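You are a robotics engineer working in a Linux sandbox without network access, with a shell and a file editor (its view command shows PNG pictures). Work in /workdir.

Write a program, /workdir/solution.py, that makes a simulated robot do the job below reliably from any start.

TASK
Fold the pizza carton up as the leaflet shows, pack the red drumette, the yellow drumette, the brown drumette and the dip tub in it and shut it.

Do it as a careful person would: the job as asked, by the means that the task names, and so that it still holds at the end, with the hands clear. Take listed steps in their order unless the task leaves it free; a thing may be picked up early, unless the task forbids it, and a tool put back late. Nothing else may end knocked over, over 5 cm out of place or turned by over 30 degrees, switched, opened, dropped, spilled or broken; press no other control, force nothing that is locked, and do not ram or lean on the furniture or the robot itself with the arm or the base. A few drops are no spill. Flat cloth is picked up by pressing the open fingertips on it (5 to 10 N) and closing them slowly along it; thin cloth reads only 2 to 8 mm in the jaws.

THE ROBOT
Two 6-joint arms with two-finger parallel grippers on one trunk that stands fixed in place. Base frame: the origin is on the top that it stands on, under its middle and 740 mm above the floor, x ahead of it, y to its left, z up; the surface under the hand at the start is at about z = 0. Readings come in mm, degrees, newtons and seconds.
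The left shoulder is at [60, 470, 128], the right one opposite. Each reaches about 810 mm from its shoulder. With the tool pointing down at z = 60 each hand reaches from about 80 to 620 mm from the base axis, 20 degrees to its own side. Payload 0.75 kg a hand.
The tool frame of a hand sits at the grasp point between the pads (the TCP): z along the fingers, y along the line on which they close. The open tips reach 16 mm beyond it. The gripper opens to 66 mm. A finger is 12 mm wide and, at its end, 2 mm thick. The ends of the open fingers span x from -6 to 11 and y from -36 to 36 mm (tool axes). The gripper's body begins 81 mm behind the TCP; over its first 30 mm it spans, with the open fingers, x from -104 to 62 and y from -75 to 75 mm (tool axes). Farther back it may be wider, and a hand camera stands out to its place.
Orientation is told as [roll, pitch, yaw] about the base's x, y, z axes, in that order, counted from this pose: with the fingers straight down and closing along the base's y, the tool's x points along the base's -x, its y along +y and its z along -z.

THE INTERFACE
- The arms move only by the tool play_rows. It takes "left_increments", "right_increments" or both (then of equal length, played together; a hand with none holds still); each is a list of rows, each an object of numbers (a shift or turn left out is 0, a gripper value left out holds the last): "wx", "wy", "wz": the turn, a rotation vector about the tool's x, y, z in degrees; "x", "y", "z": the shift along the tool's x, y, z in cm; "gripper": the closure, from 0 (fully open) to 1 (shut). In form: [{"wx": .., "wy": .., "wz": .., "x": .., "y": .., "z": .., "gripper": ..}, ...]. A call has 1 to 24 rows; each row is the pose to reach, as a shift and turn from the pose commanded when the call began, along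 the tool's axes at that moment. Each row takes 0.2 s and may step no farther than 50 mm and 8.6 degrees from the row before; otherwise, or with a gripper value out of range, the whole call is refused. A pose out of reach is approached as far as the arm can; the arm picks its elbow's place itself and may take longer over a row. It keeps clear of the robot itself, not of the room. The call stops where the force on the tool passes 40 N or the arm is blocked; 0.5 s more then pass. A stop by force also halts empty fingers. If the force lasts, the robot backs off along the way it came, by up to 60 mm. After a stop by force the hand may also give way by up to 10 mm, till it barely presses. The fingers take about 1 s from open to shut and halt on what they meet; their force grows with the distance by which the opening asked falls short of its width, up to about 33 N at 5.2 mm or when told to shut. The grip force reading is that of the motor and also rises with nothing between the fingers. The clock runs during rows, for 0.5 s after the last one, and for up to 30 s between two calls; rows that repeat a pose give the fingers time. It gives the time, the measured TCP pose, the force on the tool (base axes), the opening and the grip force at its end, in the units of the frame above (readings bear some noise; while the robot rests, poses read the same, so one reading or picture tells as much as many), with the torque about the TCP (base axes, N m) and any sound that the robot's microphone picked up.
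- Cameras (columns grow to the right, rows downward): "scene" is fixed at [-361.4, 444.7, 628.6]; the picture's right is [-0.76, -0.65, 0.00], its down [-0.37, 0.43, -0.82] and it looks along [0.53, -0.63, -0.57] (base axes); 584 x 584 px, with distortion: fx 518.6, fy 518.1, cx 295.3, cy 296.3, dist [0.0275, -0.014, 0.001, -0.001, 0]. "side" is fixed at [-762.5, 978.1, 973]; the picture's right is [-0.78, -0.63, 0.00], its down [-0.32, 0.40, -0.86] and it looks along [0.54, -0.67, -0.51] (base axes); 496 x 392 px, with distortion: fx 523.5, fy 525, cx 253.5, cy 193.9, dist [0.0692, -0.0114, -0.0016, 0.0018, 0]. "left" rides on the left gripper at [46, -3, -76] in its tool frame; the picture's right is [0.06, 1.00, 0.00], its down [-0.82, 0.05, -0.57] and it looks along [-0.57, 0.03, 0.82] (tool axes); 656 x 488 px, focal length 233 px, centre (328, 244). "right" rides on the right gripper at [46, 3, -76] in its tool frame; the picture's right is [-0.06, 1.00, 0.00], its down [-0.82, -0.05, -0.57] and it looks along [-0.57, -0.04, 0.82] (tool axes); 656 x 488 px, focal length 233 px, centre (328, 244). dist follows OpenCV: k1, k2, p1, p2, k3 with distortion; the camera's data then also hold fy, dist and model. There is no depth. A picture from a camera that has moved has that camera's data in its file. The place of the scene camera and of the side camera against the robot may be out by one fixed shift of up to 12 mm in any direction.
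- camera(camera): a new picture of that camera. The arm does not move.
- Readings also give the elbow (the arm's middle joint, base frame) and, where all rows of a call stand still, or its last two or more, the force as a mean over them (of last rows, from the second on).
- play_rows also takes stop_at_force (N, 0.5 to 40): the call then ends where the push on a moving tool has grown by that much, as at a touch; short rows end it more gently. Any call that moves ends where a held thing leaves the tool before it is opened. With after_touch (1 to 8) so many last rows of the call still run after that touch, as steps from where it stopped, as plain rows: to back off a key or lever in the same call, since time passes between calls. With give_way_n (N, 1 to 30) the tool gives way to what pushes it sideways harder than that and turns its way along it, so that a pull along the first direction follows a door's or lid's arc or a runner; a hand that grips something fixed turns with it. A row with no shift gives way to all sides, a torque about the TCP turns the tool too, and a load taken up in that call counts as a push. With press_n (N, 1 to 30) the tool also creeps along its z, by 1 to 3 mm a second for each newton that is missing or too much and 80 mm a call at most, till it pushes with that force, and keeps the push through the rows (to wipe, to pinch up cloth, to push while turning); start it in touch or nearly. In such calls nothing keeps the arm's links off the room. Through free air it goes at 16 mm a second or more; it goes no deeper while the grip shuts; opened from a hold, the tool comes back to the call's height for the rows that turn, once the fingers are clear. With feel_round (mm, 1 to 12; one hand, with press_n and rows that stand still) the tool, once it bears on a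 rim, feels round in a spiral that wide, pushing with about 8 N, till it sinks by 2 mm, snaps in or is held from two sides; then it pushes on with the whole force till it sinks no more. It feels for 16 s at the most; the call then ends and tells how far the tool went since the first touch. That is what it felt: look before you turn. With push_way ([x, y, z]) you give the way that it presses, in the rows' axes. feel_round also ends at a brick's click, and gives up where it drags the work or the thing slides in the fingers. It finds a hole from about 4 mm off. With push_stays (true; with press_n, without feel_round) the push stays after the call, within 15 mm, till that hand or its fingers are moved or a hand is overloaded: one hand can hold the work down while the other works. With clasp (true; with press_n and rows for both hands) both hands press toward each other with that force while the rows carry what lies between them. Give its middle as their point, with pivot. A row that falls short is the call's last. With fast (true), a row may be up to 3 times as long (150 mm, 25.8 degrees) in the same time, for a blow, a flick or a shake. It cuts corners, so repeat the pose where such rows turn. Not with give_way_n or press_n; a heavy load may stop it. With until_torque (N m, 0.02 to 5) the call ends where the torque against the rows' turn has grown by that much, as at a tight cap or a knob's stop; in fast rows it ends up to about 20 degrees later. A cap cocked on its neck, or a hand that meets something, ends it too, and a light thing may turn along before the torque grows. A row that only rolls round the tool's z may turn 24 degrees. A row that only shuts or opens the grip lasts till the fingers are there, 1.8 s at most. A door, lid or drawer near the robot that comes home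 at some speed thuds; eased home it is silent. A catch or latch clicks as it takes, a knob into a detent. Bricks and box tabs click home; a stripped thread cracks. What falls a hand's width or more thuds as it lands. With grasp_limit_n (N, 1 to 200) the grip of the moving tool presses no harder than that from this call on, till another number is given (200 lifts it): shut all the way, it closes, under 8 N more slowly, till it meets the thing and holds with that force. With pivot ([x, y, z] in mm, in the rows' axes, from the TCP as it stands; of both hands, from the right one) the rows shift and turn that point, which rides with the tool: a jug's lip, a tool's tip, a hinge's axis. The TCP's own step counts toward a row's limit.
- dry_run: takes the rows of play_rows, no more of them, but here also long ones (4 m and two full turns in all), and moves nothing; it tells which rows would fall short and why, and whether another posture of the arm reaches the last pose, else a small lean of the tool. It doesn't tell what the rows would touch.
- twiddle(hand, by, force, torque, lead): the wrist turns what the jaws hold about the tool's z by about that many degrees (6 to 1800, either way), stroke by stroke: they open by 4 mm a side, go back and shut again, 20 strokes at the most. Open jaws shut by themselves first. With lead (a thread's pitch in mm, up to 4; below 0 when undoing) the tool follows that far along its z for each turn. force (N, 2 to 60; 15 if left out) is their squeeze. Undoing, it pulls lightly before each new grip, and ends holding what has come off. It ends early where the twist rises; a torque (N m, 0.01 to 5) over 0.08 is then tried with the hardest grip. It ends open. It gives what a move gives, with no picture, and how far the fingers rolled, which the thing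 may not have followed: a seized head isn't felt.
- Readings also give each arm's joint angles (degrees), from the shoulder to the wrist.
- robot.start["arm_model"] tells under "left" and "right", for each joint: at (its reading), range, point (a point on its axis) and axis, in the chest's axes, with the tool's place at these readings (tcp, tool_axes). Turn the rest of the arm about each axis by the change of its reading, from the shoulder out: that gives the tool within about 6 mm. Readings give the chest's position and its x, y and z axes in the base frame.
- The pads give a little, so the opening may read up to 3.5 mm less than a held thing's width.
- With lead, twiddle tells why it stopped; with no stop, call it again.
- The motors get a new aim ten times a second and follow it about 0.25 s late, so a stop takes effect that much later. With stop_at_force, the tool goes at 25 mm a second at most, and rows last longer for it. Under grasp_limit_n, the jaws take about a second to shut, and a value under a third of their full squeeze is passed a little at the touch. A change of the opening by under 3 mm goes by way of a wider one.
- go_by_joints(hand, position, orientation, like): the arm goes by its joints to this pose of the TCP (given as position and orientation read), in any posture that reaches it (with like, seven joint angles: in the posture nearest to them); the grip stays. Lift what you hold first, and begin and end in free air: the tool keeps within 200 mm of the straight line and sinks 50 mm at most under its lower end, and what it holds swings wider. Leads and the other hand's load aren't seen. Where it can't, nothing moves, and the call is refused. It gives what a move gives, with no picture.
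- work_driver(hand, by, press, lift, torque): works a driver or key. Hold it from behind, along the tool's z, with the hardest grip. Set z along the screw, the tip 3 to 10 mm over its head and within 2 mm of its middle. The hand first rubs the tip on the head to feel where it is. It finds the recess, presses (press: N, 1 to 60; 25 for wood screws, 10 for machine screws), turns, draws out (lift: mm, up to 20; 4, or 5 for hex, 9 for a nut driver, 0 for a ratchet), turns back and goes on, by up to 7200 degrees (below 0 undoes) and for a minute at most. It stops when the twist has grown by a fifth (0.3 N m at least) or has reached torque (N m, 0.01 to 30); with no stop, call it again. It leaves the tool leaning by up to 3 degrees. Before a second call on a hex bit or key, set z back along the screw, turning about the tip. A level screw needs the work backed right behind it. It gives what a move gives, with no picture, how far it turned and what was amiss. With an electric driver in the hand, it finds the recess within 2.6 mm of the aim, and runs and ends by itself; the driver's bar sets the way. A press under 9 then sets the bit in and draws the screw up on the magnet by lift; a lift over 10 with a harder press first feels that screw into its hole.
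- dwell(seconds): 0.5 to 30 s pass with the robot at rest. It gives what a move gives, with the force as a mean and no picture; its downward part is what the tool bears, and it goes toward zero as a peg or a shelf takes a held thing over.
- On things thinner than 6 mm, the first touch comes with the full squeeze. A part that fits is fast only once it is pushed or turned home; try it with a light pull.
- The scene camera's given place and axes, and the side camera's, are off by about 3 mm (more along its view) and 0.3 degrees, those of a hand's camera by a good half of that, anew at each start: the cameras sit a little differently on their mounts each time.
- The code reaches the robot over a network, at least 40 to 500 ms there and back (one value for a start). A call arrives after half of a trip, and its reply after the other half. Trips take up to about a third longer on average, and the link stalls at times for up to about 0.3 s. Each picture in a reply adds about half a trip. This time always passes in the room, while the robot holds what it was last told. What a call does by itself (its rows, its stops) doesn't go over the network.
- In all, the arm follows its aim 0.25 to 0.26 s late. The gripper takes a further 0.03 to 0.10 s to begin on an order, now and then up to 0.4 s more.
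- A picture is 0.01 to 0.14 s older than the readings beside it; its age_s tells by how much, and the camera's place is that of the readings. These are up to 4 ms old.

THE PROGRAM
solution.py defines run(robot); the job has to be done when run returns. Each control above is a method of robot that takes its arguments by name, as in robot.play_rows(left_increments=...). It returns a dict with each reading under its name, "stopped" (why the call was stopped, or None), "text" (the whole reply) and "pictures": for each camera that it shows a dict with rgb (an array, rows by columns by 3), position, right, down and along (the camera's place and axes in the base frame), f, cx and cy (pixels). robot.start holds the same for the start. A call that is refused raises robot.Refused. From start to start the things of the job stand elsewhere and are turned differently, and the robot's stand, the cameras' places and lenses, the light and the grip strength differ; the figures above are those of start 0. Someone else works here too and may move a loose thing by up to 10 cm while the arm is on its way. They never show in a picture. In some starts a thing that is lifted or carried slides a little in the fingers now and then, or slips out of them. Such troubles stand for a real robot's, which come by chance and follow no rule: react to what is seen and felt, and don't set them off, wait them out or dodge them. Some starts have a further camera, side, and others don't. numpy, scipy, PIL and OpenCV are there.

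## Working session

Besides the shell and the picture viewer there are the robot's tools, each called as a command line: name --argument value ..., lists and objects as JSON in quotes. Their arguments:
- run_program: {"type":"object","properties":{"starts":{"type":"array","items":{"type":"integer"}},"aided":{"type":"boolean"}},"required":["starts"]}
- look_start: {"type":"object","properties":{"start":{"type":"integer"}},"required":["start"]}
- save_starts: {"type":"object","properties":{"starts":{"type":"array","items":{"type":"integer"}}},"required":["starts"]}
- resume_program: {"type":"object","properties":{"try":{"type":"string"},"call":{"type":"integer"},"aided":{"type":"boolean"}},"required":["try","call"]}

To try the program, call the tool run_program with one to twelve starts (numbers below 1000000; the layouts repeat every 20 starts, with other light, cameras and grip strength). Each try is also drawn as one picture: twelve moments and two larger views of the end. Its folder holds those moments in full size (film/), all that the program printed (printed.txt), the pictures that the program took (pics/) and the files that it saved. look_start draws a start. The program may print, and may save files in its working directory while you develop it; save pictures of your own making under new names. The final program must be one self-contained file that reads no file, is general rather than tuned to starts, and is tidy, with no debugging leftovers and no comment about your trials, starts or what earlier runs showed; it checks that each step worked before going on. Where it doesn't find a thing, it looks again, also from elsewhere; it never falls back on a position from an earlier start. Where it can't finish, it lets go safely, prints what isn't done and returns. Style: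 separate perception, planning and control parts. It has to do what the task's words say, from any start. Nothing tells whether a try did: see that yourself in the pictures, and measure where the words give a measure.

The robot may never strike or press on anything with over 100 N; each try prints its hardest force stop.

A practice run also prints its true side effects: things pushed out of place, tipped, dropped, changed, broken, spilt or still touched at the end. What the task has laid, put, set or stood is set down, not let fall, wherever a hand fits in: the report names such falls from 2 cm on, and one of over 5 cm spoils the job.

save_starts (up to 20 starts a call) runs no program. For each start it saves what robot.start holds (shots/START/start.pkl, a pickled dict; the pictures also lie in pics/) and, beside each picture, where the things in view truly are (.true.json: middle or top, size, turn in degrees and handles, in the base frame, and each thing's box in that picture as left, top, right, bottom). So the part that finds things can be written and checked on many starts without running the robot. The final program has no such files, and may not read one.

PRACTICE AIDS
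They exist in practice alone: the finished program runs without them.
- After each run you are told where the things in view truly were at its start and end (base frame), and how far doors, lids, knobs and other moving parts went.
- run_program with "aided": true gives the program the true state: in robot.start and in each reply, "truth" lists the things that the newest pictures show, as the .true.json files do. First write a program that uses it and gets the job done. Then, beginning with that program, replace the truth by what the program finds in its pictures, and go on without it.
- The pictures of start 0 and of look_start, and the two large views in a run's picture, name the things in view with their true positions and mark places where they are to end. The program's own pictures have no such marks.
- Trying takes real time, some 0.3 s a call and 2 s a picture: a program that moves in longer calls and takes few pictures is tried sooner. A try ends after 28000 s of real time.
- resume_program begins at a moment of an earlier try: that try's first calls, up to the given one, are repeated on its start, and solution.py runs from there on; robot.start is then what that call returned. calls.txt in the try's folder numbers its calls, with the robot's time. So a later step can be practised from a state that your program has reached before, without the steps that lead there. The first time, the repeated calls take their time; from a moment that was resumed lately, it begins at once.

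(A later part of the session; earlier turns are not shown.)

```bash
cd /workdir && ls && ls p && wc -l p/*.py && cmp solution.py tmp/v1.py && ls runs | tail -12
```

```text
__pycache__
calib.py
coll.py
d1.py
dv.py
e.py
ed.py
exp
fitev.py
last.sh
mk.sh
mk2.sh
mock.py
mont.py
off.py
ov.py
p
p_old1
p_old2
p_old3
p_old4
p_old5
p_old6
p_old7
p_old8
pics
prof.py
rec.py
resid.py
rp.py
runs
shots
show.py
sim.py
solution.py
src
st.py
start0
t1.py
t7.py
t8.py
t9.py
tmp
tr.py
track.py
vw.py
a_geo.py
b_model.py
c_state.py
c_t_view.py
c_u_carton.py
c_v_things.py
d_room.py
dev.py
e_plan.py
f_moves.py
l_eyes.py
m_arms.py
n_skills.py
o_job.py
    99 p/a_geo.py
   183 p/b_model.py
   108 p/c_state.py
    64 p/c_t_view.py
   253 p/c_u_carton.py
   154 p/c_v_things.py
   155 p/d_room.py
   118 p/dev.py
   247 p/e_plan.py
   410 p/f_moves.py
   158 p/l_eyes.py
   189 p/m_arms.py
   513 p/n_skills.py
   237 p/o_job.py
  2888 total
103_start157
103_start159
104_start200
104_start201
104_start202
104_start203
104_start204
104_start205
104_start206
104_start207
104_start208
104_start209
```

```bash
cd /workdir && cat p/o_job.py
```

```text
# ======================================================================================
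# The job
# ======================================================================================

LOOKOUTS = [np.array([x, y, 0.0]) for y in (0, -220, 220, -440, 440) for x in (150, 380)]


class Job(Packer):
    """Takes the stages in turn, each till it is seen to be done."""

    def __init__(self, arms, eyes, room):
        super().__init__(arms, eyes, Planner(room, leaflet_stages(self.ways_to_pick, eyes.contents)))
        self.done, self.reopened = [], []
        self.dish_way = []  # while the dish is to stand aside, its poses from there to its own place

    def ways_to_pick(self, name):
        thing = self.eyes.things[name]
        return picks(self.room, name, thing, self.card()) or picks(self.room, name, thing)

    def search(self, what, is_found, near=()):
        """Looks with the hands, first near these points and then all over the table."""
        for spot in [*near, *LOOKOUTS]:
            for hand in sorted(HANDS, key=lambda hand: norm(SHOULDER[hand] - spot)):
                if self.go_to_see(hand, spot + _disc(70, 0)) and is_found(hand):
                    return
        raise Trouble(f"the {what} is nowhere to be seen")

    def locate(self, name, views):
        """Finds a thing in these pictures, or else in new ones from elsewhere."""
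        if not self.eyes.find(name, views):
            near = [self.eyes.things[other][:3, 3] for other in (name, "dish") if other in self.eyes.things]
            self.search(name, lambda hand: self.eyes.find(name, self.eyes.look(hand, "scene")), near)

    def survey(self):
        """Finds everything, and learns the arms' errors from looks at the blank with the wrists turned."""
        eyes, things = self.eyes, ("leaflet", TUB, *DRUMETTES, "dish")
        views = eyes.views
        for name in things:
            eyes.find(name, views)
        if not eyes.find_blank([view for view in views if view.name != "side"]):
            self.search("carton", lambda hand: eyes.find_blank(eyes.look(hand, "scene")))
        views = [view for view in views if view.name in HANDS]
        for hand in reversed(HANDS):
            for yaw in (0, -70, 70):
                if self.go_to_see(hand, self.card(), (yaw - 25, yaw, yaw + 25)) and self.sees_carton(hand):
                    views += eyes.views
            self.park(hand)
        views += eyes.look("scene")
        for name in things:
            self.locate(name, views)

    def sees_carton(self, *hands):
        try:
            self.eyes.check(*hands)
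            return True
        except Trouble:
            return False

    def seen_angle(self, panel):
        """A panel's angle; if the last look left it in doubt, after a look from a better place."""
        for hand in sorted(HANDS, key=lambda hand: norm(SHOULDER[hand][:2] - self.estimate.place[:2])):
            points = apply(self.estimate.carton @ panel_frames(self.angles)[panel], np.pad(PANELS[panel]["outline"], ((0, 0), (0, 1))))
            if panel in self.eyes.unsure and self.go_to_see(hand, points):
                self.sees_carton(hand)
        return self.angles[panel]

    def method(self, name):
        """(skill, test of its success, most tries) for a stage."""
        def reaches(least, most=180):
            return lambda: least < self.seen_angle(name) < most

        if name in BERTHS:
            return self.pack, lambda: name in self.eyes.packed, 7
        if name.endswith("ear"):
            return self.fold_ear, reaches(82 if "back" in name else 58), 4
        if name == "lid":
            return self.shut, lambda: self.seen_angle("lid") + self.angles["back wall"] > SHUT, 6
        if name == "tabs":
            return self.press_front, lambda: self.presses > 0 and self.arms.clicks > 1, 5
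        return {"side": (self.raise_panel, reaches(57), 12), "wing": (self.raise_panel, reaches(86), 14),
                "flap": (self.raise_panel, reaches(42, 56), 14), "front wall": (self.lift_front, reaches(25), 4),
                "inner wall": (self.roll_front, reaches(75), 6), "back wall": (self.raise_back, reaches(15), 6)
                }[name if "wall" in name else name.split()[-1]]

    def recover(self, touched):
        """Frees the hands and has a fresh look at the carton and at the panels and things that were handled."""
        touched = touched | {self.held[0]} if self.held else touched
        self.put_back()
        self.free_hands()
        self.eyes.locked = self.arms.clicks > 0
        self.eyes.expect(self.estimate.place, 12, 5, {panel: angle for panel, angle in self.angles.items() if panel in touched})
        if not self.sees_carton(*(hand for hand in HANDS if not self.parked[hand])):
            self.search("carton", self.sees_carton, [self.estimate.carton[:3, 3]])
        for name in self.eyes.things.keys() & touched:
            self.locate(name, self.eyes.views)

    def attempt(self, what, action, touched):
        """Tells if an action ran its course; recovers if it didn't."""
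        for tries, step in enumerate([action] + [lambda: self.recover(touched)] * 3):
            try:
                step()
                return tries == 0
            except Trouble as trouble:
                print(f"{what}: {trouble}")
        raise Trouble(f"{what}: no way to go on")

    def persist(self, what, action, is_done, tries, touched):
        """Repeats an action till it is seen to have worked."""
        for _ in range(tries):
            if is_done():
                return
            self.attempt(what, action, touched)
        if not is_done():
            raise Trouble(f"{what}: no success in {tries} tries")

    def swept(self, stages=99):
        """Points over which the carton will pass in so many stages, and the dish on its way."""
        return np.vstack([self.planner.swept(self.done, self.estimate.place, stages),
                          *(apply(dish, dish_points())[:, :2] for dish in self.dish_way)])

    def keep_tub_clear(self):
        self.eyes.find(TUB, [view for view in self.eyes.views if view.name == "scene"], in_passing=True)
        for _ in range(6):
            if norm(self.swept(2) - self.eyes.things[TUB][:2, 3], axis=1).min() > 48:
                return
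            if self.attempt("putting the tub aside", lambda: self.put_tub_aside(self.swept()), {TUB}):
                return

    def stand_tub_up(self):
        def action():
            self.locate(TUB, [])
            if self.eyes.is_tub_down():
                self.put_tub_aside(self.swept())

        self.persist("standing the tub up", action, lambda: not self.eyes.is_tub_down(), 3, {TUB})

    def move_dish(self, goal):
        self.persist("moving the dish", lambda: self.drag_dish(goal), lambda: norm(self.eyes.things["dish"][:3, 3] - goal) < 20, 4,
                     {"dish", *DRUMETTES})

    def make_room(self):
        """Where the dish leaves too little room for the folding, it is slid aside for that time."""
        place, dish = self.estimate.place, self.eyes.things["dish"]
        if self.planner.cost([], place) > 1100:
            roomier = Planner(self.room, self.planner.groups, without_dish=True)
            shift = dish_shift(self.room, dish, self.card(), roomier.swept([], place))
            if shift is not None and roomier.cost([], place) < self.planner.cost([], place) - 400:
                self.planner, self.dish_way = roomier, list(pose(np.linspace(shift, 0, 8)) @ dish)
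                self.keep_tub_clear()
                self.move_dish(self.dish_way[0][:3, 3])
                self.planner = Planner(self.room, self.planner.groups)

    def return_dish(self):
        """Takes the carton out of the way of dish and hand, to where the rest can be done, and slides the dish back."""
        points, dish, home = carton_points(self.angles), self.eyes.things["dish"], self.dish_way[-1]
        tips = dish @ self.way_to_drag(home[:3, 3], np.empty((0, 3)))[1]
        tracks = [ball_track(apply(tips, ball[:3]), (home - dish)[:3, 3], ball[3]) for ball in GRIPPER_BALLS]
        self.room.set("dish", *map(dish_solid, self.dish_way), *tracks)
        gaps = self.room.lattice_gaps(LATTICE, points, tuple(set(self.room.things) - {"dish"}))
        self.room.set("dish", dish_solid(home))
        self.planner.forget()
        outlook = self.planner.outlook(self.done) + 2 * HOPELESS * np.ceil(np.maximum(25.0 - gaps, 0) / 12)
        self.room.set("dish", dish_solid(dish))
        self.prepare(lambda angles: Need(points, slide_holds(angles, self.eyes.contents())), outlook)
        self.move_dish(home[:3, 3])
        self.dish_way = []

    def lapsed(self):
        """Those of the last stages whose panels, on a later look, turn out not to be folded."""
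        return [stage for stage in self.done[-3:] if self.angles.get(stage.name, 0) < stage.leaves.get(stage.name, 0) - 28
                and self.reopened.count(stage) < 2]

    def approach(self, option, opening):
        tools = super().approach(option, opening)
        if self.lapsed():
            raise Trouble(f"the {self.lapsed()[0].name} isn't folded")
        return tools

    def do_stage(self, stage):
        """Tries a stage till it is done, or an earlier one has lapsed. Places and ways that led nowhere are shunned."""
        def need_at(angles):
            need = stage.need(angles)
            need.options = [option._replace(cost=option.cost + 30 * ways.count(str(option[:3:2]))) for option in need.options]
            return need

        def action():
            self.stand_tub_up()
            plan = self.prepare(need_at, self.planner.outlook([*self.done, stage]) + sum(80 * (distances_from(at) < 45) for at in places))
            places.extend([] if stage.name in BERTHS else [self.estimate.place])
            ways.append(str(plan.option[:3:2]))
            before = self.angles.get(stage.name, 0)
            skill(stage.name, plan)
            if self.angles.get(stage.name, 0) > before + 3:
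                del places[-1], ways[-1]

        skill, is_done, tries = self.method(stage.name)
        places, ways = [], []
        self.persist(stage.name, action, lambda: self.lapsed() or is_done(), tries, {stage.name, *stage.leaves})
        lapsed = self.lapsed()
        self.done = [old for old in self.done if old not in lapsed] if lapsed else [*self.done, stage]
        for old in lapsed:
            self.reopened.append(old)
            self.eyes.expect(self.estimate.place, 1, 1, {old.name: self.angles[old.name]})

    def work(self):
        while self.planner.pending(self.done):
            if self.angles["back wall"] < 15:
                self.keep_tub_clear()
            else:
                self.persist("returning the dish", self.return_dish, lambda: not self.dish_way, 2, {"dish"})
            self.do_stage(self.planner.next_stage(self.done, self.estimate.place)[0])

    def withdraw(self):
        """Sets down what is held and takes both hands away."""
        for step in (self.put_back, self.free_hands, *(functools.partial(self.park, hand) for hand in HANDS)):
            try:
                step()
            except Trouble as trouble:
                print(f"withdrawing: {trouble}")

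    def undone(self):
        return [stage.name for group in self.planner.groups for stage in group if stage not in self.done]


def run(robot):
    estimate, room = Estimate(robot.start), Room()
    job = Job(Arms(robot, estimate), Eyes(robot, estimate, room), room)
    try:
        job.survey()
        job.make_room()
        job.work()
    except Trouble as trouble:
        print(f"Giving up. {trouble}")
    job.withdraw()
    print(f"Not done: {', '.join(job.undone())}." if job.undone() else "The carton is folded, packed and shut.")
```

```bash
cd /workdir && cat p/n_skills.py
```

```text
# ======================================================================================
# Control: getting about, and moving the carton
# ======================================================================================

PARKING = {"left": pose((210, 330, 270), pointing(-40)), "right": pose((230, -620, 330), pointing(-40))}


class Worker:
    """The two arms and the eyes in their room."""

    def __init__(self, arms, eyes, planner):
        self.arms, self.eyes, self.planner, self.room, self.estimate = arms, eyes, planner, planner.room, arms.estimate
        self.parked = dict.fromkeys(HANDS, False)

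    @property
    def angles(self):
        return self.estimate.angles()

    def move(self, hand, steps, **options):
        self.arms.move({hand: steps}, **options)

    def placed(self, steps):
        """Steps in the carton's frame, as steps in the room."""
        return [step._replace(pose=self.estimate.carton @ step.pose) for step in steps]

    def card(self):
        return apply(self.estimate.carton, carton_points(self.angles))

    def reach(self, hand, tool, opening=None, carrying=False):
        """Takes a hand through free air to a pose."""
        other, card = OTHER[hand], self.card()
        middles, radii = arm_balls(other, self.arms.goal(other), self.arms.arm[other].q)
        balls = np.vstack([middles, card]), np.r_[radii + 10, np.full(len(card), 4.0)]
        goal = self.estimate.joints(hand, tool)
        if joint_margin(goal) < 1:
            raise Trouble(f"the {hand} hand can't reach")
        route = self.room.route(hand, self.arms.arm[hand].q, goal, balls)
        self.parked[hand] = False
        self.arms.follow(hand, route, opening, carrying)

    def park(self, hand):
        if not self.parked[hand]:
            self.reach(hand, PARKING[hand])
            self.parked[hand] = True

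    def go_to_see(self, hand, points, yaws=range(-90, 91, 30)):
        """Brings a hand's camera to where it sees these points. Tells if it got there."""
        with contextlib.suppress(Trouble):
            tool = viewpoint(self.room, hand, self.estimate.mount[hand], points, self.card(), yaws)
            self.park(OTHER[hand])
            self.reach(hand, tool, FULL_OPENING)
            return True
        return False

    def within_reach(self, hand, tool):
        """The pose, drawn towards the shoulder as far as the arm needs it."""
        home = SHOULDER[hand] - apply(tool, -HAND_LENGTH * Z)
        poses = (shifted(tool, back * home / norm(home)) for back in (0, 6, 12, 24, 48, -12, -24))
        return next((tool for tool in poses if joint_margin(self.estimate.joints(hand, tool)) > 2), self.arms.goal(hand))

    def rise(self, hand, height=70.0):
        self.move(hand, [Step(push=0), Step(self.within_reach(hand, shifted(self.arms.goal(hand), height * Z)))])

    def free_hands(self):
        for hand in HANDS:
            if apply(self.arms.goal(hand), FINGERTIP)[2] < 70:
                wider = min(FULL_OPENING, max(self.arms.reading(hand, "opening") + 12, 26))
                back = self.within_reach(hand, self.arms.goal(hand) @ pose(-25 * Z))
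                self.move(hand, [Step(opening=wider, push=0), Step(), Step(back, speed=8)])
                self.rise(hand, 55)

    def rest_on(self, hand, down, force, spread=12, level=CARD):
        """Puts the fingertips down and presses."""
        self.arms.arm[hand].bearing = 0
        self.arms.land(hand, [Step(shifted(down, 40 * Z), spread), Step(shifted(down, 9 * Z)), Step(down, speed=3)], level)
        self.move(hand, [Step(down, push=0.6 * force)])
        self.arms.bear(hand, force)

    def approach(self, option, opening):
        """Goes to an option's first pose and has a close look. Tells the option's poses as they are then."""
        self.reach(option.hand, option.tools(self.estimate.carton)[0], opening)
        self.eyes.check(option.hand)
        return option.tools(self.estimate.carton)

    def take_hold(self, hold):
        """Grips a standing wall."""
        above, down, *_ = self.approach(hold, 34)
        self.move(hold.hand, [Step(above), Step(down, speed=12), Step(opening=0), Step()], grasp_limit_n=200)

    def let_go(self, hand):
        back = self.within_reach(hand, self.arms.goal(hand) @ pose(-52 * Z))
        self.move(hand, [Step(opening=26, push=0), Step(back, speed=15)])

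    def slide(self, places, hold):
        """Moves the carton over the table, through these places."""
        hand = hold.hand
        self.park(OTHER[hand])
        if hold.how == "rest":
            self.rest_on(hand, self.approach(hold, 12)[1], 15)
        else:
            self.take_hold(hold)
        amiss = self.estimate.place - places[0]
        amiss[2] = wrap(amiss[2])
        places = places + amiss * Z * (hold.how == "rest")
        amiss[2] *= hold.how != "rest"
        tools = hold.tools(flat_pose(places + np.linspace(amiss, 0, len(places))))[1:, 1]
        if hold.how == "rest":
            self.arms.drag(hand, tools, 16)
            self.rise(hand)
        else:
            self.move(hand, [Step(tool, speed=14, spin=4) for tool in tools] + [Step()])
            self.let_go(hand)
        self.eyes.expect(places[-1], 6, 5 if hold.how == "rest" else 3)
        self.eyes.check(hand)

    def prepare(self, need_at, outlook):
        """Brings the carton to where a step can be done, and tells how."""
        for moves in range(10):
            ahead = outlook if moves < 5 else outlook // HOPELESS * HOPELESS
            need = need_at(self.angles)
            plan = self.planner.plan(need, self.estimate.place, self.angles, ahead)
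            if plan and len(plan.way) > 1:
                leg = self.planner.leg(plan.way, carton_points(self.angles), slide_holds(self.angles, self.eyes.contents()))
                if leg:
                    self.slide(*leg)
                    continue
                plan = self.planner.plan_here(need, self.estimate.place)
            if plan is None:
                raise Trouble("there is no room for it")
            self.park(OTHER[plan.option.hand] if plan.helper is None else plan.option.hand)
            return plan
        raise Trouble("the carton doesn't come to where it is needed")


# ======================================================================================
# Control: folding
# ======================================================================================


class Folder(Worker):
    """Folds the carton's panels."""

    creased = frozenset()  # a panel that was felt to bend; the cameras can hardly tell a slight bend from none
    presses = 0  # how often the wall top was pressed down

    def _meet_flat_edge(self, hand, pinch, width, opening):
        """Sets one fingertip on the card and the other against its edge, just off the table."""
        arms, arm, roll = self.arms, self.arms.arm[hand], -2.9

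        def outer_height():
            return apply(arms.tool(hand), FINGERTIP - pinch.flip * arms.reading(hand, "opening") / 2 * Y)[2]

        arm.bearing = -pinch.flip
        arms.land(hand, [Step(pinch.outer(-5, arm.opening, width + 8, 12)), Step(pinch.outer(-5, opening, width + 8, 7), opening),
                         Step(pinch.outer(-5, opening, width + 8), speed=3)], 0.0)
        self.move(hand, [Step(pinch.outer(-5, opening, width - 5), push=6, speed=3)])
        table, arm.bearing = outer_height(), pinch.flip
        for _ in range(4):
            self.move(hand, [Step(pinch.inner(roll, opening, width - opening - 5), push=max(arm.push, 18), spin=1), Step()])
            arms.bear(hand, 26)
            hover = outer_height() - table
            if 0.12 < hover < 0.7:
                break
            roll += 0.7 if hover <= 0.12 else -np.degrees((hover - 0.35) / opening)
        return roll, width - opening - 5

    def _meet_raised_edge(self, hand, pinch, width, angle, force):
        """Sets one fingertip into the crease, with the panel's edge next to the other finger."""
        arm, roll, x = self.arms.arm[hand], -1.5, -4.0
        opening = min(arm.opening - 3.5, width * (cos(angle) - 0.13 * sin(angle)) - x + 5)
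        arm.bearing = pinch.flip
        self.arms.land(hand, [Step(pinch.inner(roll, arm.opening, x - 2, 14)), Step(pinch.inner(roll, opening, x, 9), opening),
                              Step(pinch.inner(roll, opening, x), speed=3)], CARD)
        self.move(hand, [Step(pinch.inner(roll, opening, x), push=0.55 * force)])
        self.arms.bear(hand, force)
        return roll, x

    def _roll_up(self, hand, pinch, roll, x, top, force):
        """Squeezes the panel's edge and rolls about the inner fingertip, then lets the panel go. Tells for what share
        of the roll the edge stayed on the finger."""
        arms = self.arms
        self.move(hand, [Step(pinch.inner(roll, arms.arm[hand].opening - 3, x), 0), Step()], grasp_limit_n=13)
        opening, rolls = arms.reading(hand, "opening"), np.linspace(roll, top, int(np.ceil(top / 12)) + 1)[1:]
        share = 0.0
        for roll in rolls if opening > 12 else []:
            x -= 8 / len(rolls)
            self.move(hand, [Step(pinch.inner(roll, opening, x), push=arms.push_for(hand, force), spin=4)])
            before, opening = opening, arms.reading(hand, "opening")
            if opening < before - 10:
                break
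            share = roll / top
        self.move(hand, [Step(push=0.4 * arms.arm[hand].push), Step(pinch.inner(roll, opening + 4, x, 6), opening + 4, 0),
                         Step(pinch.inner(roll, 66, x, 14), 66, speed=6),
                         Step(pinch.inner(0, 66, x + 10, 75))])
        return share

    def _fold_over(self, hand, pinch, x, top):
        """Shuts the fingers on a panel that stands half up and folds it over, so that it springs back less."""
        start = self.arms.arm[hand].opening
        shut = [Step(pinch.inner(-3, opening, x * opening / start, CARD + max(0, 18 - opening) * 0.8), opening - 3,
                     self.arms.arm[hand].push * (opening > 16)) for opening in np.linspace(start, 4, int(start / 5))[1:]]
        self.move(hand, shut + [Step(opening=0), Step()], grasp_limit_n=200)
        arc = [Step(astride(pinch.frame, pinch.flip, angle, 14)) for angle in np.linspace(90, top, 10)]
        self.move(hand, arc + [Step()])
        self.move(hand, arc[::-1] + [Step(opening=26), Step(astride(pinch.frame, pinch.flip, 88, 85))])

    def _press_over(self, hand, pinch):
        """One fingertip pins the lid; the other lays a standing wing flat and lets it come back."""
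        def step(x, z, pin=(-40, CARD), **how):
            outer, inner = np.array([x, 0, z]), np.array([pin[0], 0, pin[1]])
            return Step(pinch.frame @ between_tips(outer, inner, -pinch.flip, -Z), min(66, norm(outer - inner)), **how)

        self.arms.arm[hand].bearing = pinch.flip
        ready = step(26, 7, speed=3)
        self.arms.land(hand, [ready._replace(pose=shifted(ready.pose, 9 * Z), speed=20), ready], CARD)
        self.arms.bear(hand, 22)
        for tip in ((20, 20), (8, 27), (-5, 29), (-15, 26), (-22, 20), (-26, 13)):
            self.move(hand, [step(*tip, push=self.arms.push_for(hand, 26), spin=4)], grasp_limit_n=200)
        self.move(hand, [step(-26, 9, (-46, 5)), step(-25, 6, (-52, 7)), Step(), Step()])
        self.move(hand, [step(-26, 13, (-52, 12), push=0), step(-14, 30, (-52, 25)), step(8, 38, (-52, 35)), step(8, 90, (-52, 90))])

    def _bend_back(self, hand, pinch, angle):
        """One fingertip pins the lid; the other, as the hand opens, bends the flap back down to this angle."""
        self.arms.arm[hand].bearing = pinch.flip
        self.arms.land(hand, [Step(pinch.inner(4, 8, -18, 60), 8), Step(pinch.inner(4, 8, -18, 10)), Step(pinch.inner(4, 8, -18), speed=3)], CARD)
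        self.arms.bear(hand, 18)
        self.move(hand, [Step(pinch.inner(0.6 * angle, opening, -18), opening) for opening in range(13, 49, 5)] + [Step()], grasp_limit_n=200)
        self.move(hand, [Step(pinch.inner(4, 12, -18, 8), 12, 0, speed=6), Step(pinch.inner(0, 12, -18, 75))])

    def raise_panel(self, name, plan):
        """One stroke that leaves a panel higher than it was: the first ones lift its edge, the last folds it over."""
        hand, (flip, along), width = plan.option.hand, plan.option.how, PANEL_WIDTH[name]
        self.approach(plan.option, 66 if self.angles[name] > 60 else min(66, width + 18))
        pinch = Pinch(self.estimate.carton @ crease_frame(name, {}, along), flip)
        angle, share = max(self.angles[name], 9.0 * (name in self.creased)), 1.0
        if name == "flap" and angle > 50:
            self._bend_back(hand, pinch, max(6.0, 97 - angle * 1.2))
            folded, drift = 82, 0
        elif name in SIDES and angle > 60 or name == "flap" and angle > 44:
            return
        elif angle > 60:
            self._press_over(hand, pinch)
            folded, drift = 165, 2
        elif angle < 4:
            share = self._roll_up(hand, pinch, *self._meet_flat_edge(hand, pinch, width, width + 6), 23, 26)
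            folded, drift = 29 * share, 20 * share
        elif angle < 32:
            force, top = 24 if angle < 15 else 18, np.interp(angle, (24, 29), (45, 35)) if name == "flap" else 45
            share = self._roll_up(hand, pinch, *self._meet_raised_edge(hand, pinch, width, angle, force), top, force)
            folded, drift = max((angle + top + 6) * share, (angle / 0.62 + 12) * (share > 0 or angle > 15)), 12 * share
        else:
            top = np.interp(angle, (36, 44), (95, 103)) if name == "flap" else 143
            self._fold_over(hand, pinch, self._meet_raised_edge(hand, pinch, width, angle, 14)[1], top)
            folded, drift = top - 8, 3
        self.creased = {name} if share > 0.9 else set()
        self.eyes.expect(self.estimate.place - drift * pinch.frame[:3, 0], 8, 2, {name: springs_back_to(folded)})
        self.eyes.check(hand)

    def _hold(self, hold, upright=False, force=7):
        """Grips a wall and holds it down. Tells what angle the wall will go back to."""
        self.take_hold(hold)
        rest = self.angles[hold.how]
        self.move(hold.hand, [Step(hold.tools(self.estimate.carton)[-1], push=force, speed=5, spin=3)])
        self.eyes.expect(self.estimate.place, 2, 1, {hold.how: 88 if upright else min(rest + 8, 90)} if rest < 84 else {})
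        return {hold.how: rest} if rest < 84 else {}

    def fold_ear(self, name, plan):
        """One hand holds the carton while the other sweeps the ear round, well past square."""
        hand = plan.option.hand
        let_go = self._hold(plan.helper)
        self.approach(plan.option, 0)
        tools = leaning_home(hand, ear_arc(name, self.angles), *plan.option.how).tools(self.estimate.carton)
        self.move(hand, [Step(tool, speed=14) for tool in tools])
        self.let_go(OTHER[hand])
        self.eyes.expect(self.estimate.place, 3, 2, {name: 88 if "back" in name else 72, **let_go})
        self.eyes.check(hand)

    def lift_front(self, _, plan):
        """One hand holds the carton and tips it for a moment, so that the other gets a finger under the front."""
        hand, holder = plan.option.hand, plan.helper.hand
        let_go = self._hold(plan.helper, upright=True)
        self.approach(plan.option, 60)
        above, ready, under, *arc = self.estimate.carton @ front_lift(*plan.option.how)
        held = self.arms.goal(holder)
        leaning = plan.helper.tools(self.estimate.carton)[1]  # with the side upright, the front wall would jam under its ear
        self.arms.move({hand: [Step(above), Step(ready, speed=10)], holder: [Step(shifted(held, 28 * Z), push=0, speed=8)]})
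        self.move(hand, [Step(under, speed=7), Step()])
        self.move(holder, [Step(shifted(held, 14 * Z), speed=8), Step(opening=12), Step(leaning, speed=8, spin=4),
                           Step(opening=0), Step(push=12)])
        self.move(hand, [Step(tool, speed=10) for tool in arc])
        self.rise(hand, 50)
        self.let_go(holder)
        self.eyes.expect(self.estimate.place, 6, 3, {"front wall": 46, "wall top": 30, **let_go})
        self.eyes.check(hand)

    def _seat_tabs(self, hand):
        """Squeezes the double wall. As the squeeze eases, the fingers slide down it and drag the tabs into their slots."""
        self.move(hand, [Step(opening=0), Step(), Step()], grasp_limit_n=200)
        self.arms.arm[hand].bearing = 0
        for squeeze in (24, 18, 14, 12, 10, 8, 6, 4):
            if self.arms.clicks < 2:
                self.move(hand, [Step(push=self.arms.push_for(hand, 22)), Step(), Step()], grasp_limit_n=squeeze)
        self.move(hand, [Step(opening=20), Step(push=0)])
        self.let_go(hand)

    def _roll_over(self, hand, how):
        steps = self.placed(front_roll(self.angles, *how))
        self.arms.arm[hand].bearing = how[0]
        self.move(hand, steps[:5] + [step._replace(push=4) for step in steps[5:7]] + [Step()])
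        self.move(hand, [steps[7], Step()])
        self.move(hand, steps[8:14] + [step._replace(speed=4) for step in steps[14:]])
        self.move(hand, self.placed([Step(front_grip(*how, 100, 8), 8, speed=3)]) + [Step(opening=0), Step()], grasp_limit_n=200)
        for angle in (86, 100, 84, 100, 80):  # the tabs scrape over the bottom; rocking the grip takes the load off them
            if self.arms.reading(hand, "opening") > 14:
                self.move(hand, self.placed([Step(front_grip(*how, angle, 8), spin=3)]) + [Step()])
        self._seat_tabs(hand)

    def roll_front(self, _, plan):
        """One hand holds a side upright while the other rolls the inner wall over the ears."""
        hand, how = plan.option.hand, plan.option.how
        let_go = self._hold(plan.helper, upright=True, force=14)
        self.approach(plan.option, 63)
        before = {panel: self.angles[panel] for panel in LOCKED} | let_go
        self._roll_over(hand, how)
        self.let_go(OTHER[hand])
        rolled = {**dict.fromkeys(LOCKED, 90), "wall top": 80, "inner wall": 99}
        sprung = {**before, "wall top": 40, "inner wall": 58}
        self.eyes.locked = self.arms.clicks > 0
        self.eyes.expect(self.estimate.place, 4, 2, rolled, [] if self.eyes.locked else [sprung, before])
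        self.eyes.check(hand)

    def press_front(self, _, plan):
        """Presses on the wall top till the tabs click home."""
        hand = plan.option.hand
        above, down, over, around = self.approach(plan.option, 0)
        if self.presses:
            self.reach(hand, over, 40)
            self.move(hand, [Step(around, speed=10)])
            self._seat_tabs(hand)
            above, down, *_ = self.approach(plan.option, 0)
        self.arms.arm[hand].bearing = 0
        self.move(hand, [Step(above), Step(shifted(down, 7 * Z)), Step(down, push=8, speed=3), Step()])
        self.arms.bear(hand, 29)
        self.rise(hand, 45)
        self.presses, self.eyes.locked = self.presses + 1, self.arms.clicks > 0
        self.eyes.expect(self.estimate.place, 2, 1)
        self.eyes.check(hand)

    def raise_back(self, _, plan):
        """One hand pins the bottom while the other swings the back wall up, and the lid a little farther."""
        hand = plan.option.hand
        self.rest_on(OTHER[hand], self.approach(plan.helper, 12)[1], 11)
        self.approach(plan.option, 56)
        self.move(hand, [Step(tool, speed=16) for tool in self.estimate.carton @ back_lift(self.angles, *plan.option.how)])
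        self.rise(hand, 50)
        self.let_go(OTHER[hand])
        self.eyes.expect(self.estimate.place, 6, 3, {"back wall": 30})
        self.eyes.check(hand)


# ======================================================================================
# Control: carrying things, and shutting the lid
# ======================================================================================


class Packer(Folder):
    """Moves the loose things and shuts the carton."""

    held = None  # (name, hand, the tool's pose where it was picked up)

    def pick(self, name, hand, spun, grip):
        """Comes down in stages and looks again at each, as the thing may be moved meanwhile."""
        def tool(height=0.0):
            return shifted(self.eyes.things[name] @ pose(rot=turn(Z, spun)) @ grip, height * Z)

        def is_steady():
            before = tool()
            self.eyes.spot(hand, name)
            if self.room.ease(hand, np.array([[tool(CARRY_HEIGHT), tool()]]), (name, "dish"))[0] < 0.1:
                raise Trouble(f"the {name} needs another grip")
            return norm((tool() - before)[:3, 3]) < 14 and norm(rotvec(before[:3, :3].T @ tool()[:3, :3])) < 20

        for _ in range(3):
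            self.reach(hand, tool(CARRY_HEIGHT), 66 if name == TUB else 54)
            if is_steady():
                self.move(hand, [Step(tool(38), speed=12), Step()])
                if is_steady():
                    break
                self.rise(hand, 35)
        else:
            raise Trouble(f"the {name} doesn't stay put")
        self.move(hand, [Step(tool(30), speed=9), Step(tool(), speed=9)], stop_at_force=20)
        self.move(hand, [Step(opening=0), Step(), Step()], grasp_limit_n=24)
        if self.arms.reading(hand, "opening") < 20:
            raise Trouble(f"the {name} isn't in the fingers")
        self.held = name, hand, tool()
        self.room.set(name)
        self.move(hand, [Step(tool(CARRY_HEIGHT), speed=14)], carrying=True)

    def put(self, name, hand, tool):
        wider = min(FULL_OPENING, self.arms.reading(hand, "opening") + 8)
        self.move(hand, [Step(shifted(tool, CARRY_HEIGHT * Z), speed=12), Step(shifted(tool, 10 * Z), speed=12),
                         Step(shifted(tool, -Z), speed=4), Step()], carrying=True)
        self.eyes.things[name], self.held = tool @ inv(self.held[2]) @ self.eyes.things[name], None
        self.move(hand, [Step(opening=wider), Step(), Step(shifted(tool, CARRY_HEIGHT * Z), speed=12)])
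        self.eyes.spot(hand, name)

    def put_back(self):
        """What a hand still holds goes back to where it came from."""
        if self.held and self.arms.reading(self.held[1], "opening") > 20:
            name, hand, tool = self.held
            self.reach(hand, shifted(tool, CARRY_HEIGHT * Z), carrying=True)
            self.put(name, hand, tool)
        self.held = None

    def pack(self, name, plan):
        hand = plan.option.hand
        self.pick(name, hand, *plan.option.how)
        self.reach(hand, plan.option.tools(self.estimate.carton)[0], carrying=True)
        self.eyes.check(hand)
        self.put(name, hand, plan.option.tools(self.estimate.carton)[1])

    def put_tub_aside(self, swept):
        found = tub_move(self.room, self.eyes.things[TUB], self.card(), swept)
        if found:
            (hand, spun, grip), tool = found
            self.park(OTHER[hand])
            self.pick(TUB, hand, spun, grip)
            self.reach(hand, shifted(tool, CARRY_HEIGHT * Z), carrying=True)
            self.put(TUB, hand, tool)

    def way_to_drag(self, goal, card):
        dish = self.eyes.things["dish"]
        _, hand, tips = dish_drags(self.room, dish, (goal - dish[:3, 3])[None], card)[0]
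        if hand is None:
            raise Trouble("no hand can move the dish")
        return hand, tips

    def drag_dish(self, goal):
        """Slides the dish to a point, with the fingertips on its floor."""
        def dish():
            return self.eyes.things["dish"]

        hand, tips = self.way_to_drag(goal, self.card())
        self.park(OTHER[hand])
        self.reach(hand, shifted(dish() @ tips, 75 * Z), 40)
        self.eyes.spot(hand, "dish")
        self.rest_on(hand, dish() @ tips, 15, 40, DISH_FLOOR)
        way = goal - dish()[:3, 3]
        self.arms.drag(hand, pose(np.linspace(0, way, int(norm(way) / 12) + 2)) @ dish() @ tips, 16)
        self.rise(hand)
        self.eyes.things.update({name: shifted(self.eyes.things[name], way) for name in ("dish", *DRUMETTES)})
        self.eyes.spot(hand, "dish", *DRUMETTES)

    def _farther(self, steps, way):
        """Steps in the carton's frame, moved towards its back, as steps in the room."""
        return self.placed([step._replace(pose=shifted(step.pose, way * Y)) for step in steps])

    def _expect_lid(self, *outcomes):
        likeliest, *others = (dict(zip(("back wall", "lid", "flap"), shape)) for shape in outcomes)
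        self.eyes.expect(self.estimate.place, 3, 1.5, likeliest, others)

    def _swing_lid(self, rear, front, swing, rest, take):
        """The front hand holds the carton down while the rear hand swings the lid over, and then takes it from there."""
        self.arms.land(front, self.placed(rest), 51.0)
        self.arms.bear(front, 16)
        self.reach(rear, self.placed(swing)[0].pose, 0)
        self.move(rear, self.placed(swing)[1:])
        self.move(front, [Step(push=0)] + self.placed(take)[:3])
        self._expect_lid((88, 60, 60), (78, 70, 60), (26, 26, 56))
        self.eyes.check(front)
        if lid_turn(self.angles) < 90:
            raise Trouble("the lid has slipped off the finger")
        self.move(front, self._farther(take[3:], 48 * cos(np.clip(self.angles["back wall"] + 2, 75, 90))))

    def _tuck_flap(self, rear, front, poke, sink, press, least_push):
        """The flap's spring pushes the hands apart, so the front hand aims farther by as much as they give. If they
        never feel the least push, the finger has slid off the flap, which then isn't pressed down."""
        def pushed_in(hand):
            return apply(self.arms.tool(hand) - self.arms.goal(hand), FINGERTIP) @ inward

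        inward, give, pushes = self.estimate.carton[:3, 1], 2.0, []
        for steps in (poke, poke[-1:], poke[-1:]):
            self.move(front, self._farther(steps, give) + [Step()])
            give = np.clip(pushed_in(rear) - pushed_in(front) + 3, 3, 30)
            pushes.append(np.subtract(self.arms.reading(rear, "wrist_force"), self.arms.reading(front, "wrist_force")) @ inward)
        if max(pushes) > least_push:
            self.move(front, self._farther(poke[-1:] + sink, give))
            self.move(front, self.placed(press) + [Step(push=6), Step()])

    def shut(self, _, plan):
        """The rear hand swings the lid over and backs the carton while the front hand tucks the flap in."""
        rear, front, landed = plan.option.hand, plan.helper.hand, lid_turn(self.angles) > LANDED
        self.approach(plan.helper, 3)
        if landed != (lid_turn(self.angles) > LANDED) or lid_turn(self.angles) > SHUT:
            return
        swing, back = lid_swing(self.angles, *plan.option.how)
        rest, take, *tuck = flap_tuck(self.angles, *plan.helper.how)
        self.arms.arm[front].bearing = -plan.helper.how[1]
        if landed:
            self.reach(rear, self.placed(back)[2].pose, 0)
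            self.move(rear, self.placed(back)[3:])
            self.move(front, self.placed(rest + take))
        else:
            self._swing_lid(rear, front, swing, rest, take)
            self.move(rear, self.placed(back))
        self._tuck_flap(rear, front, *tuck, least_push=-np.inf if landed else 4)
        self.move(rear, self.placed(back)[-2:-4:-1])
        self.rise(front)
        self._expect_lid((88, 92, 88), (85, 79, 88), (80, 52, 60), (48, 35, 58), (26, 28, 58))
        self.eyes.check(front)
```

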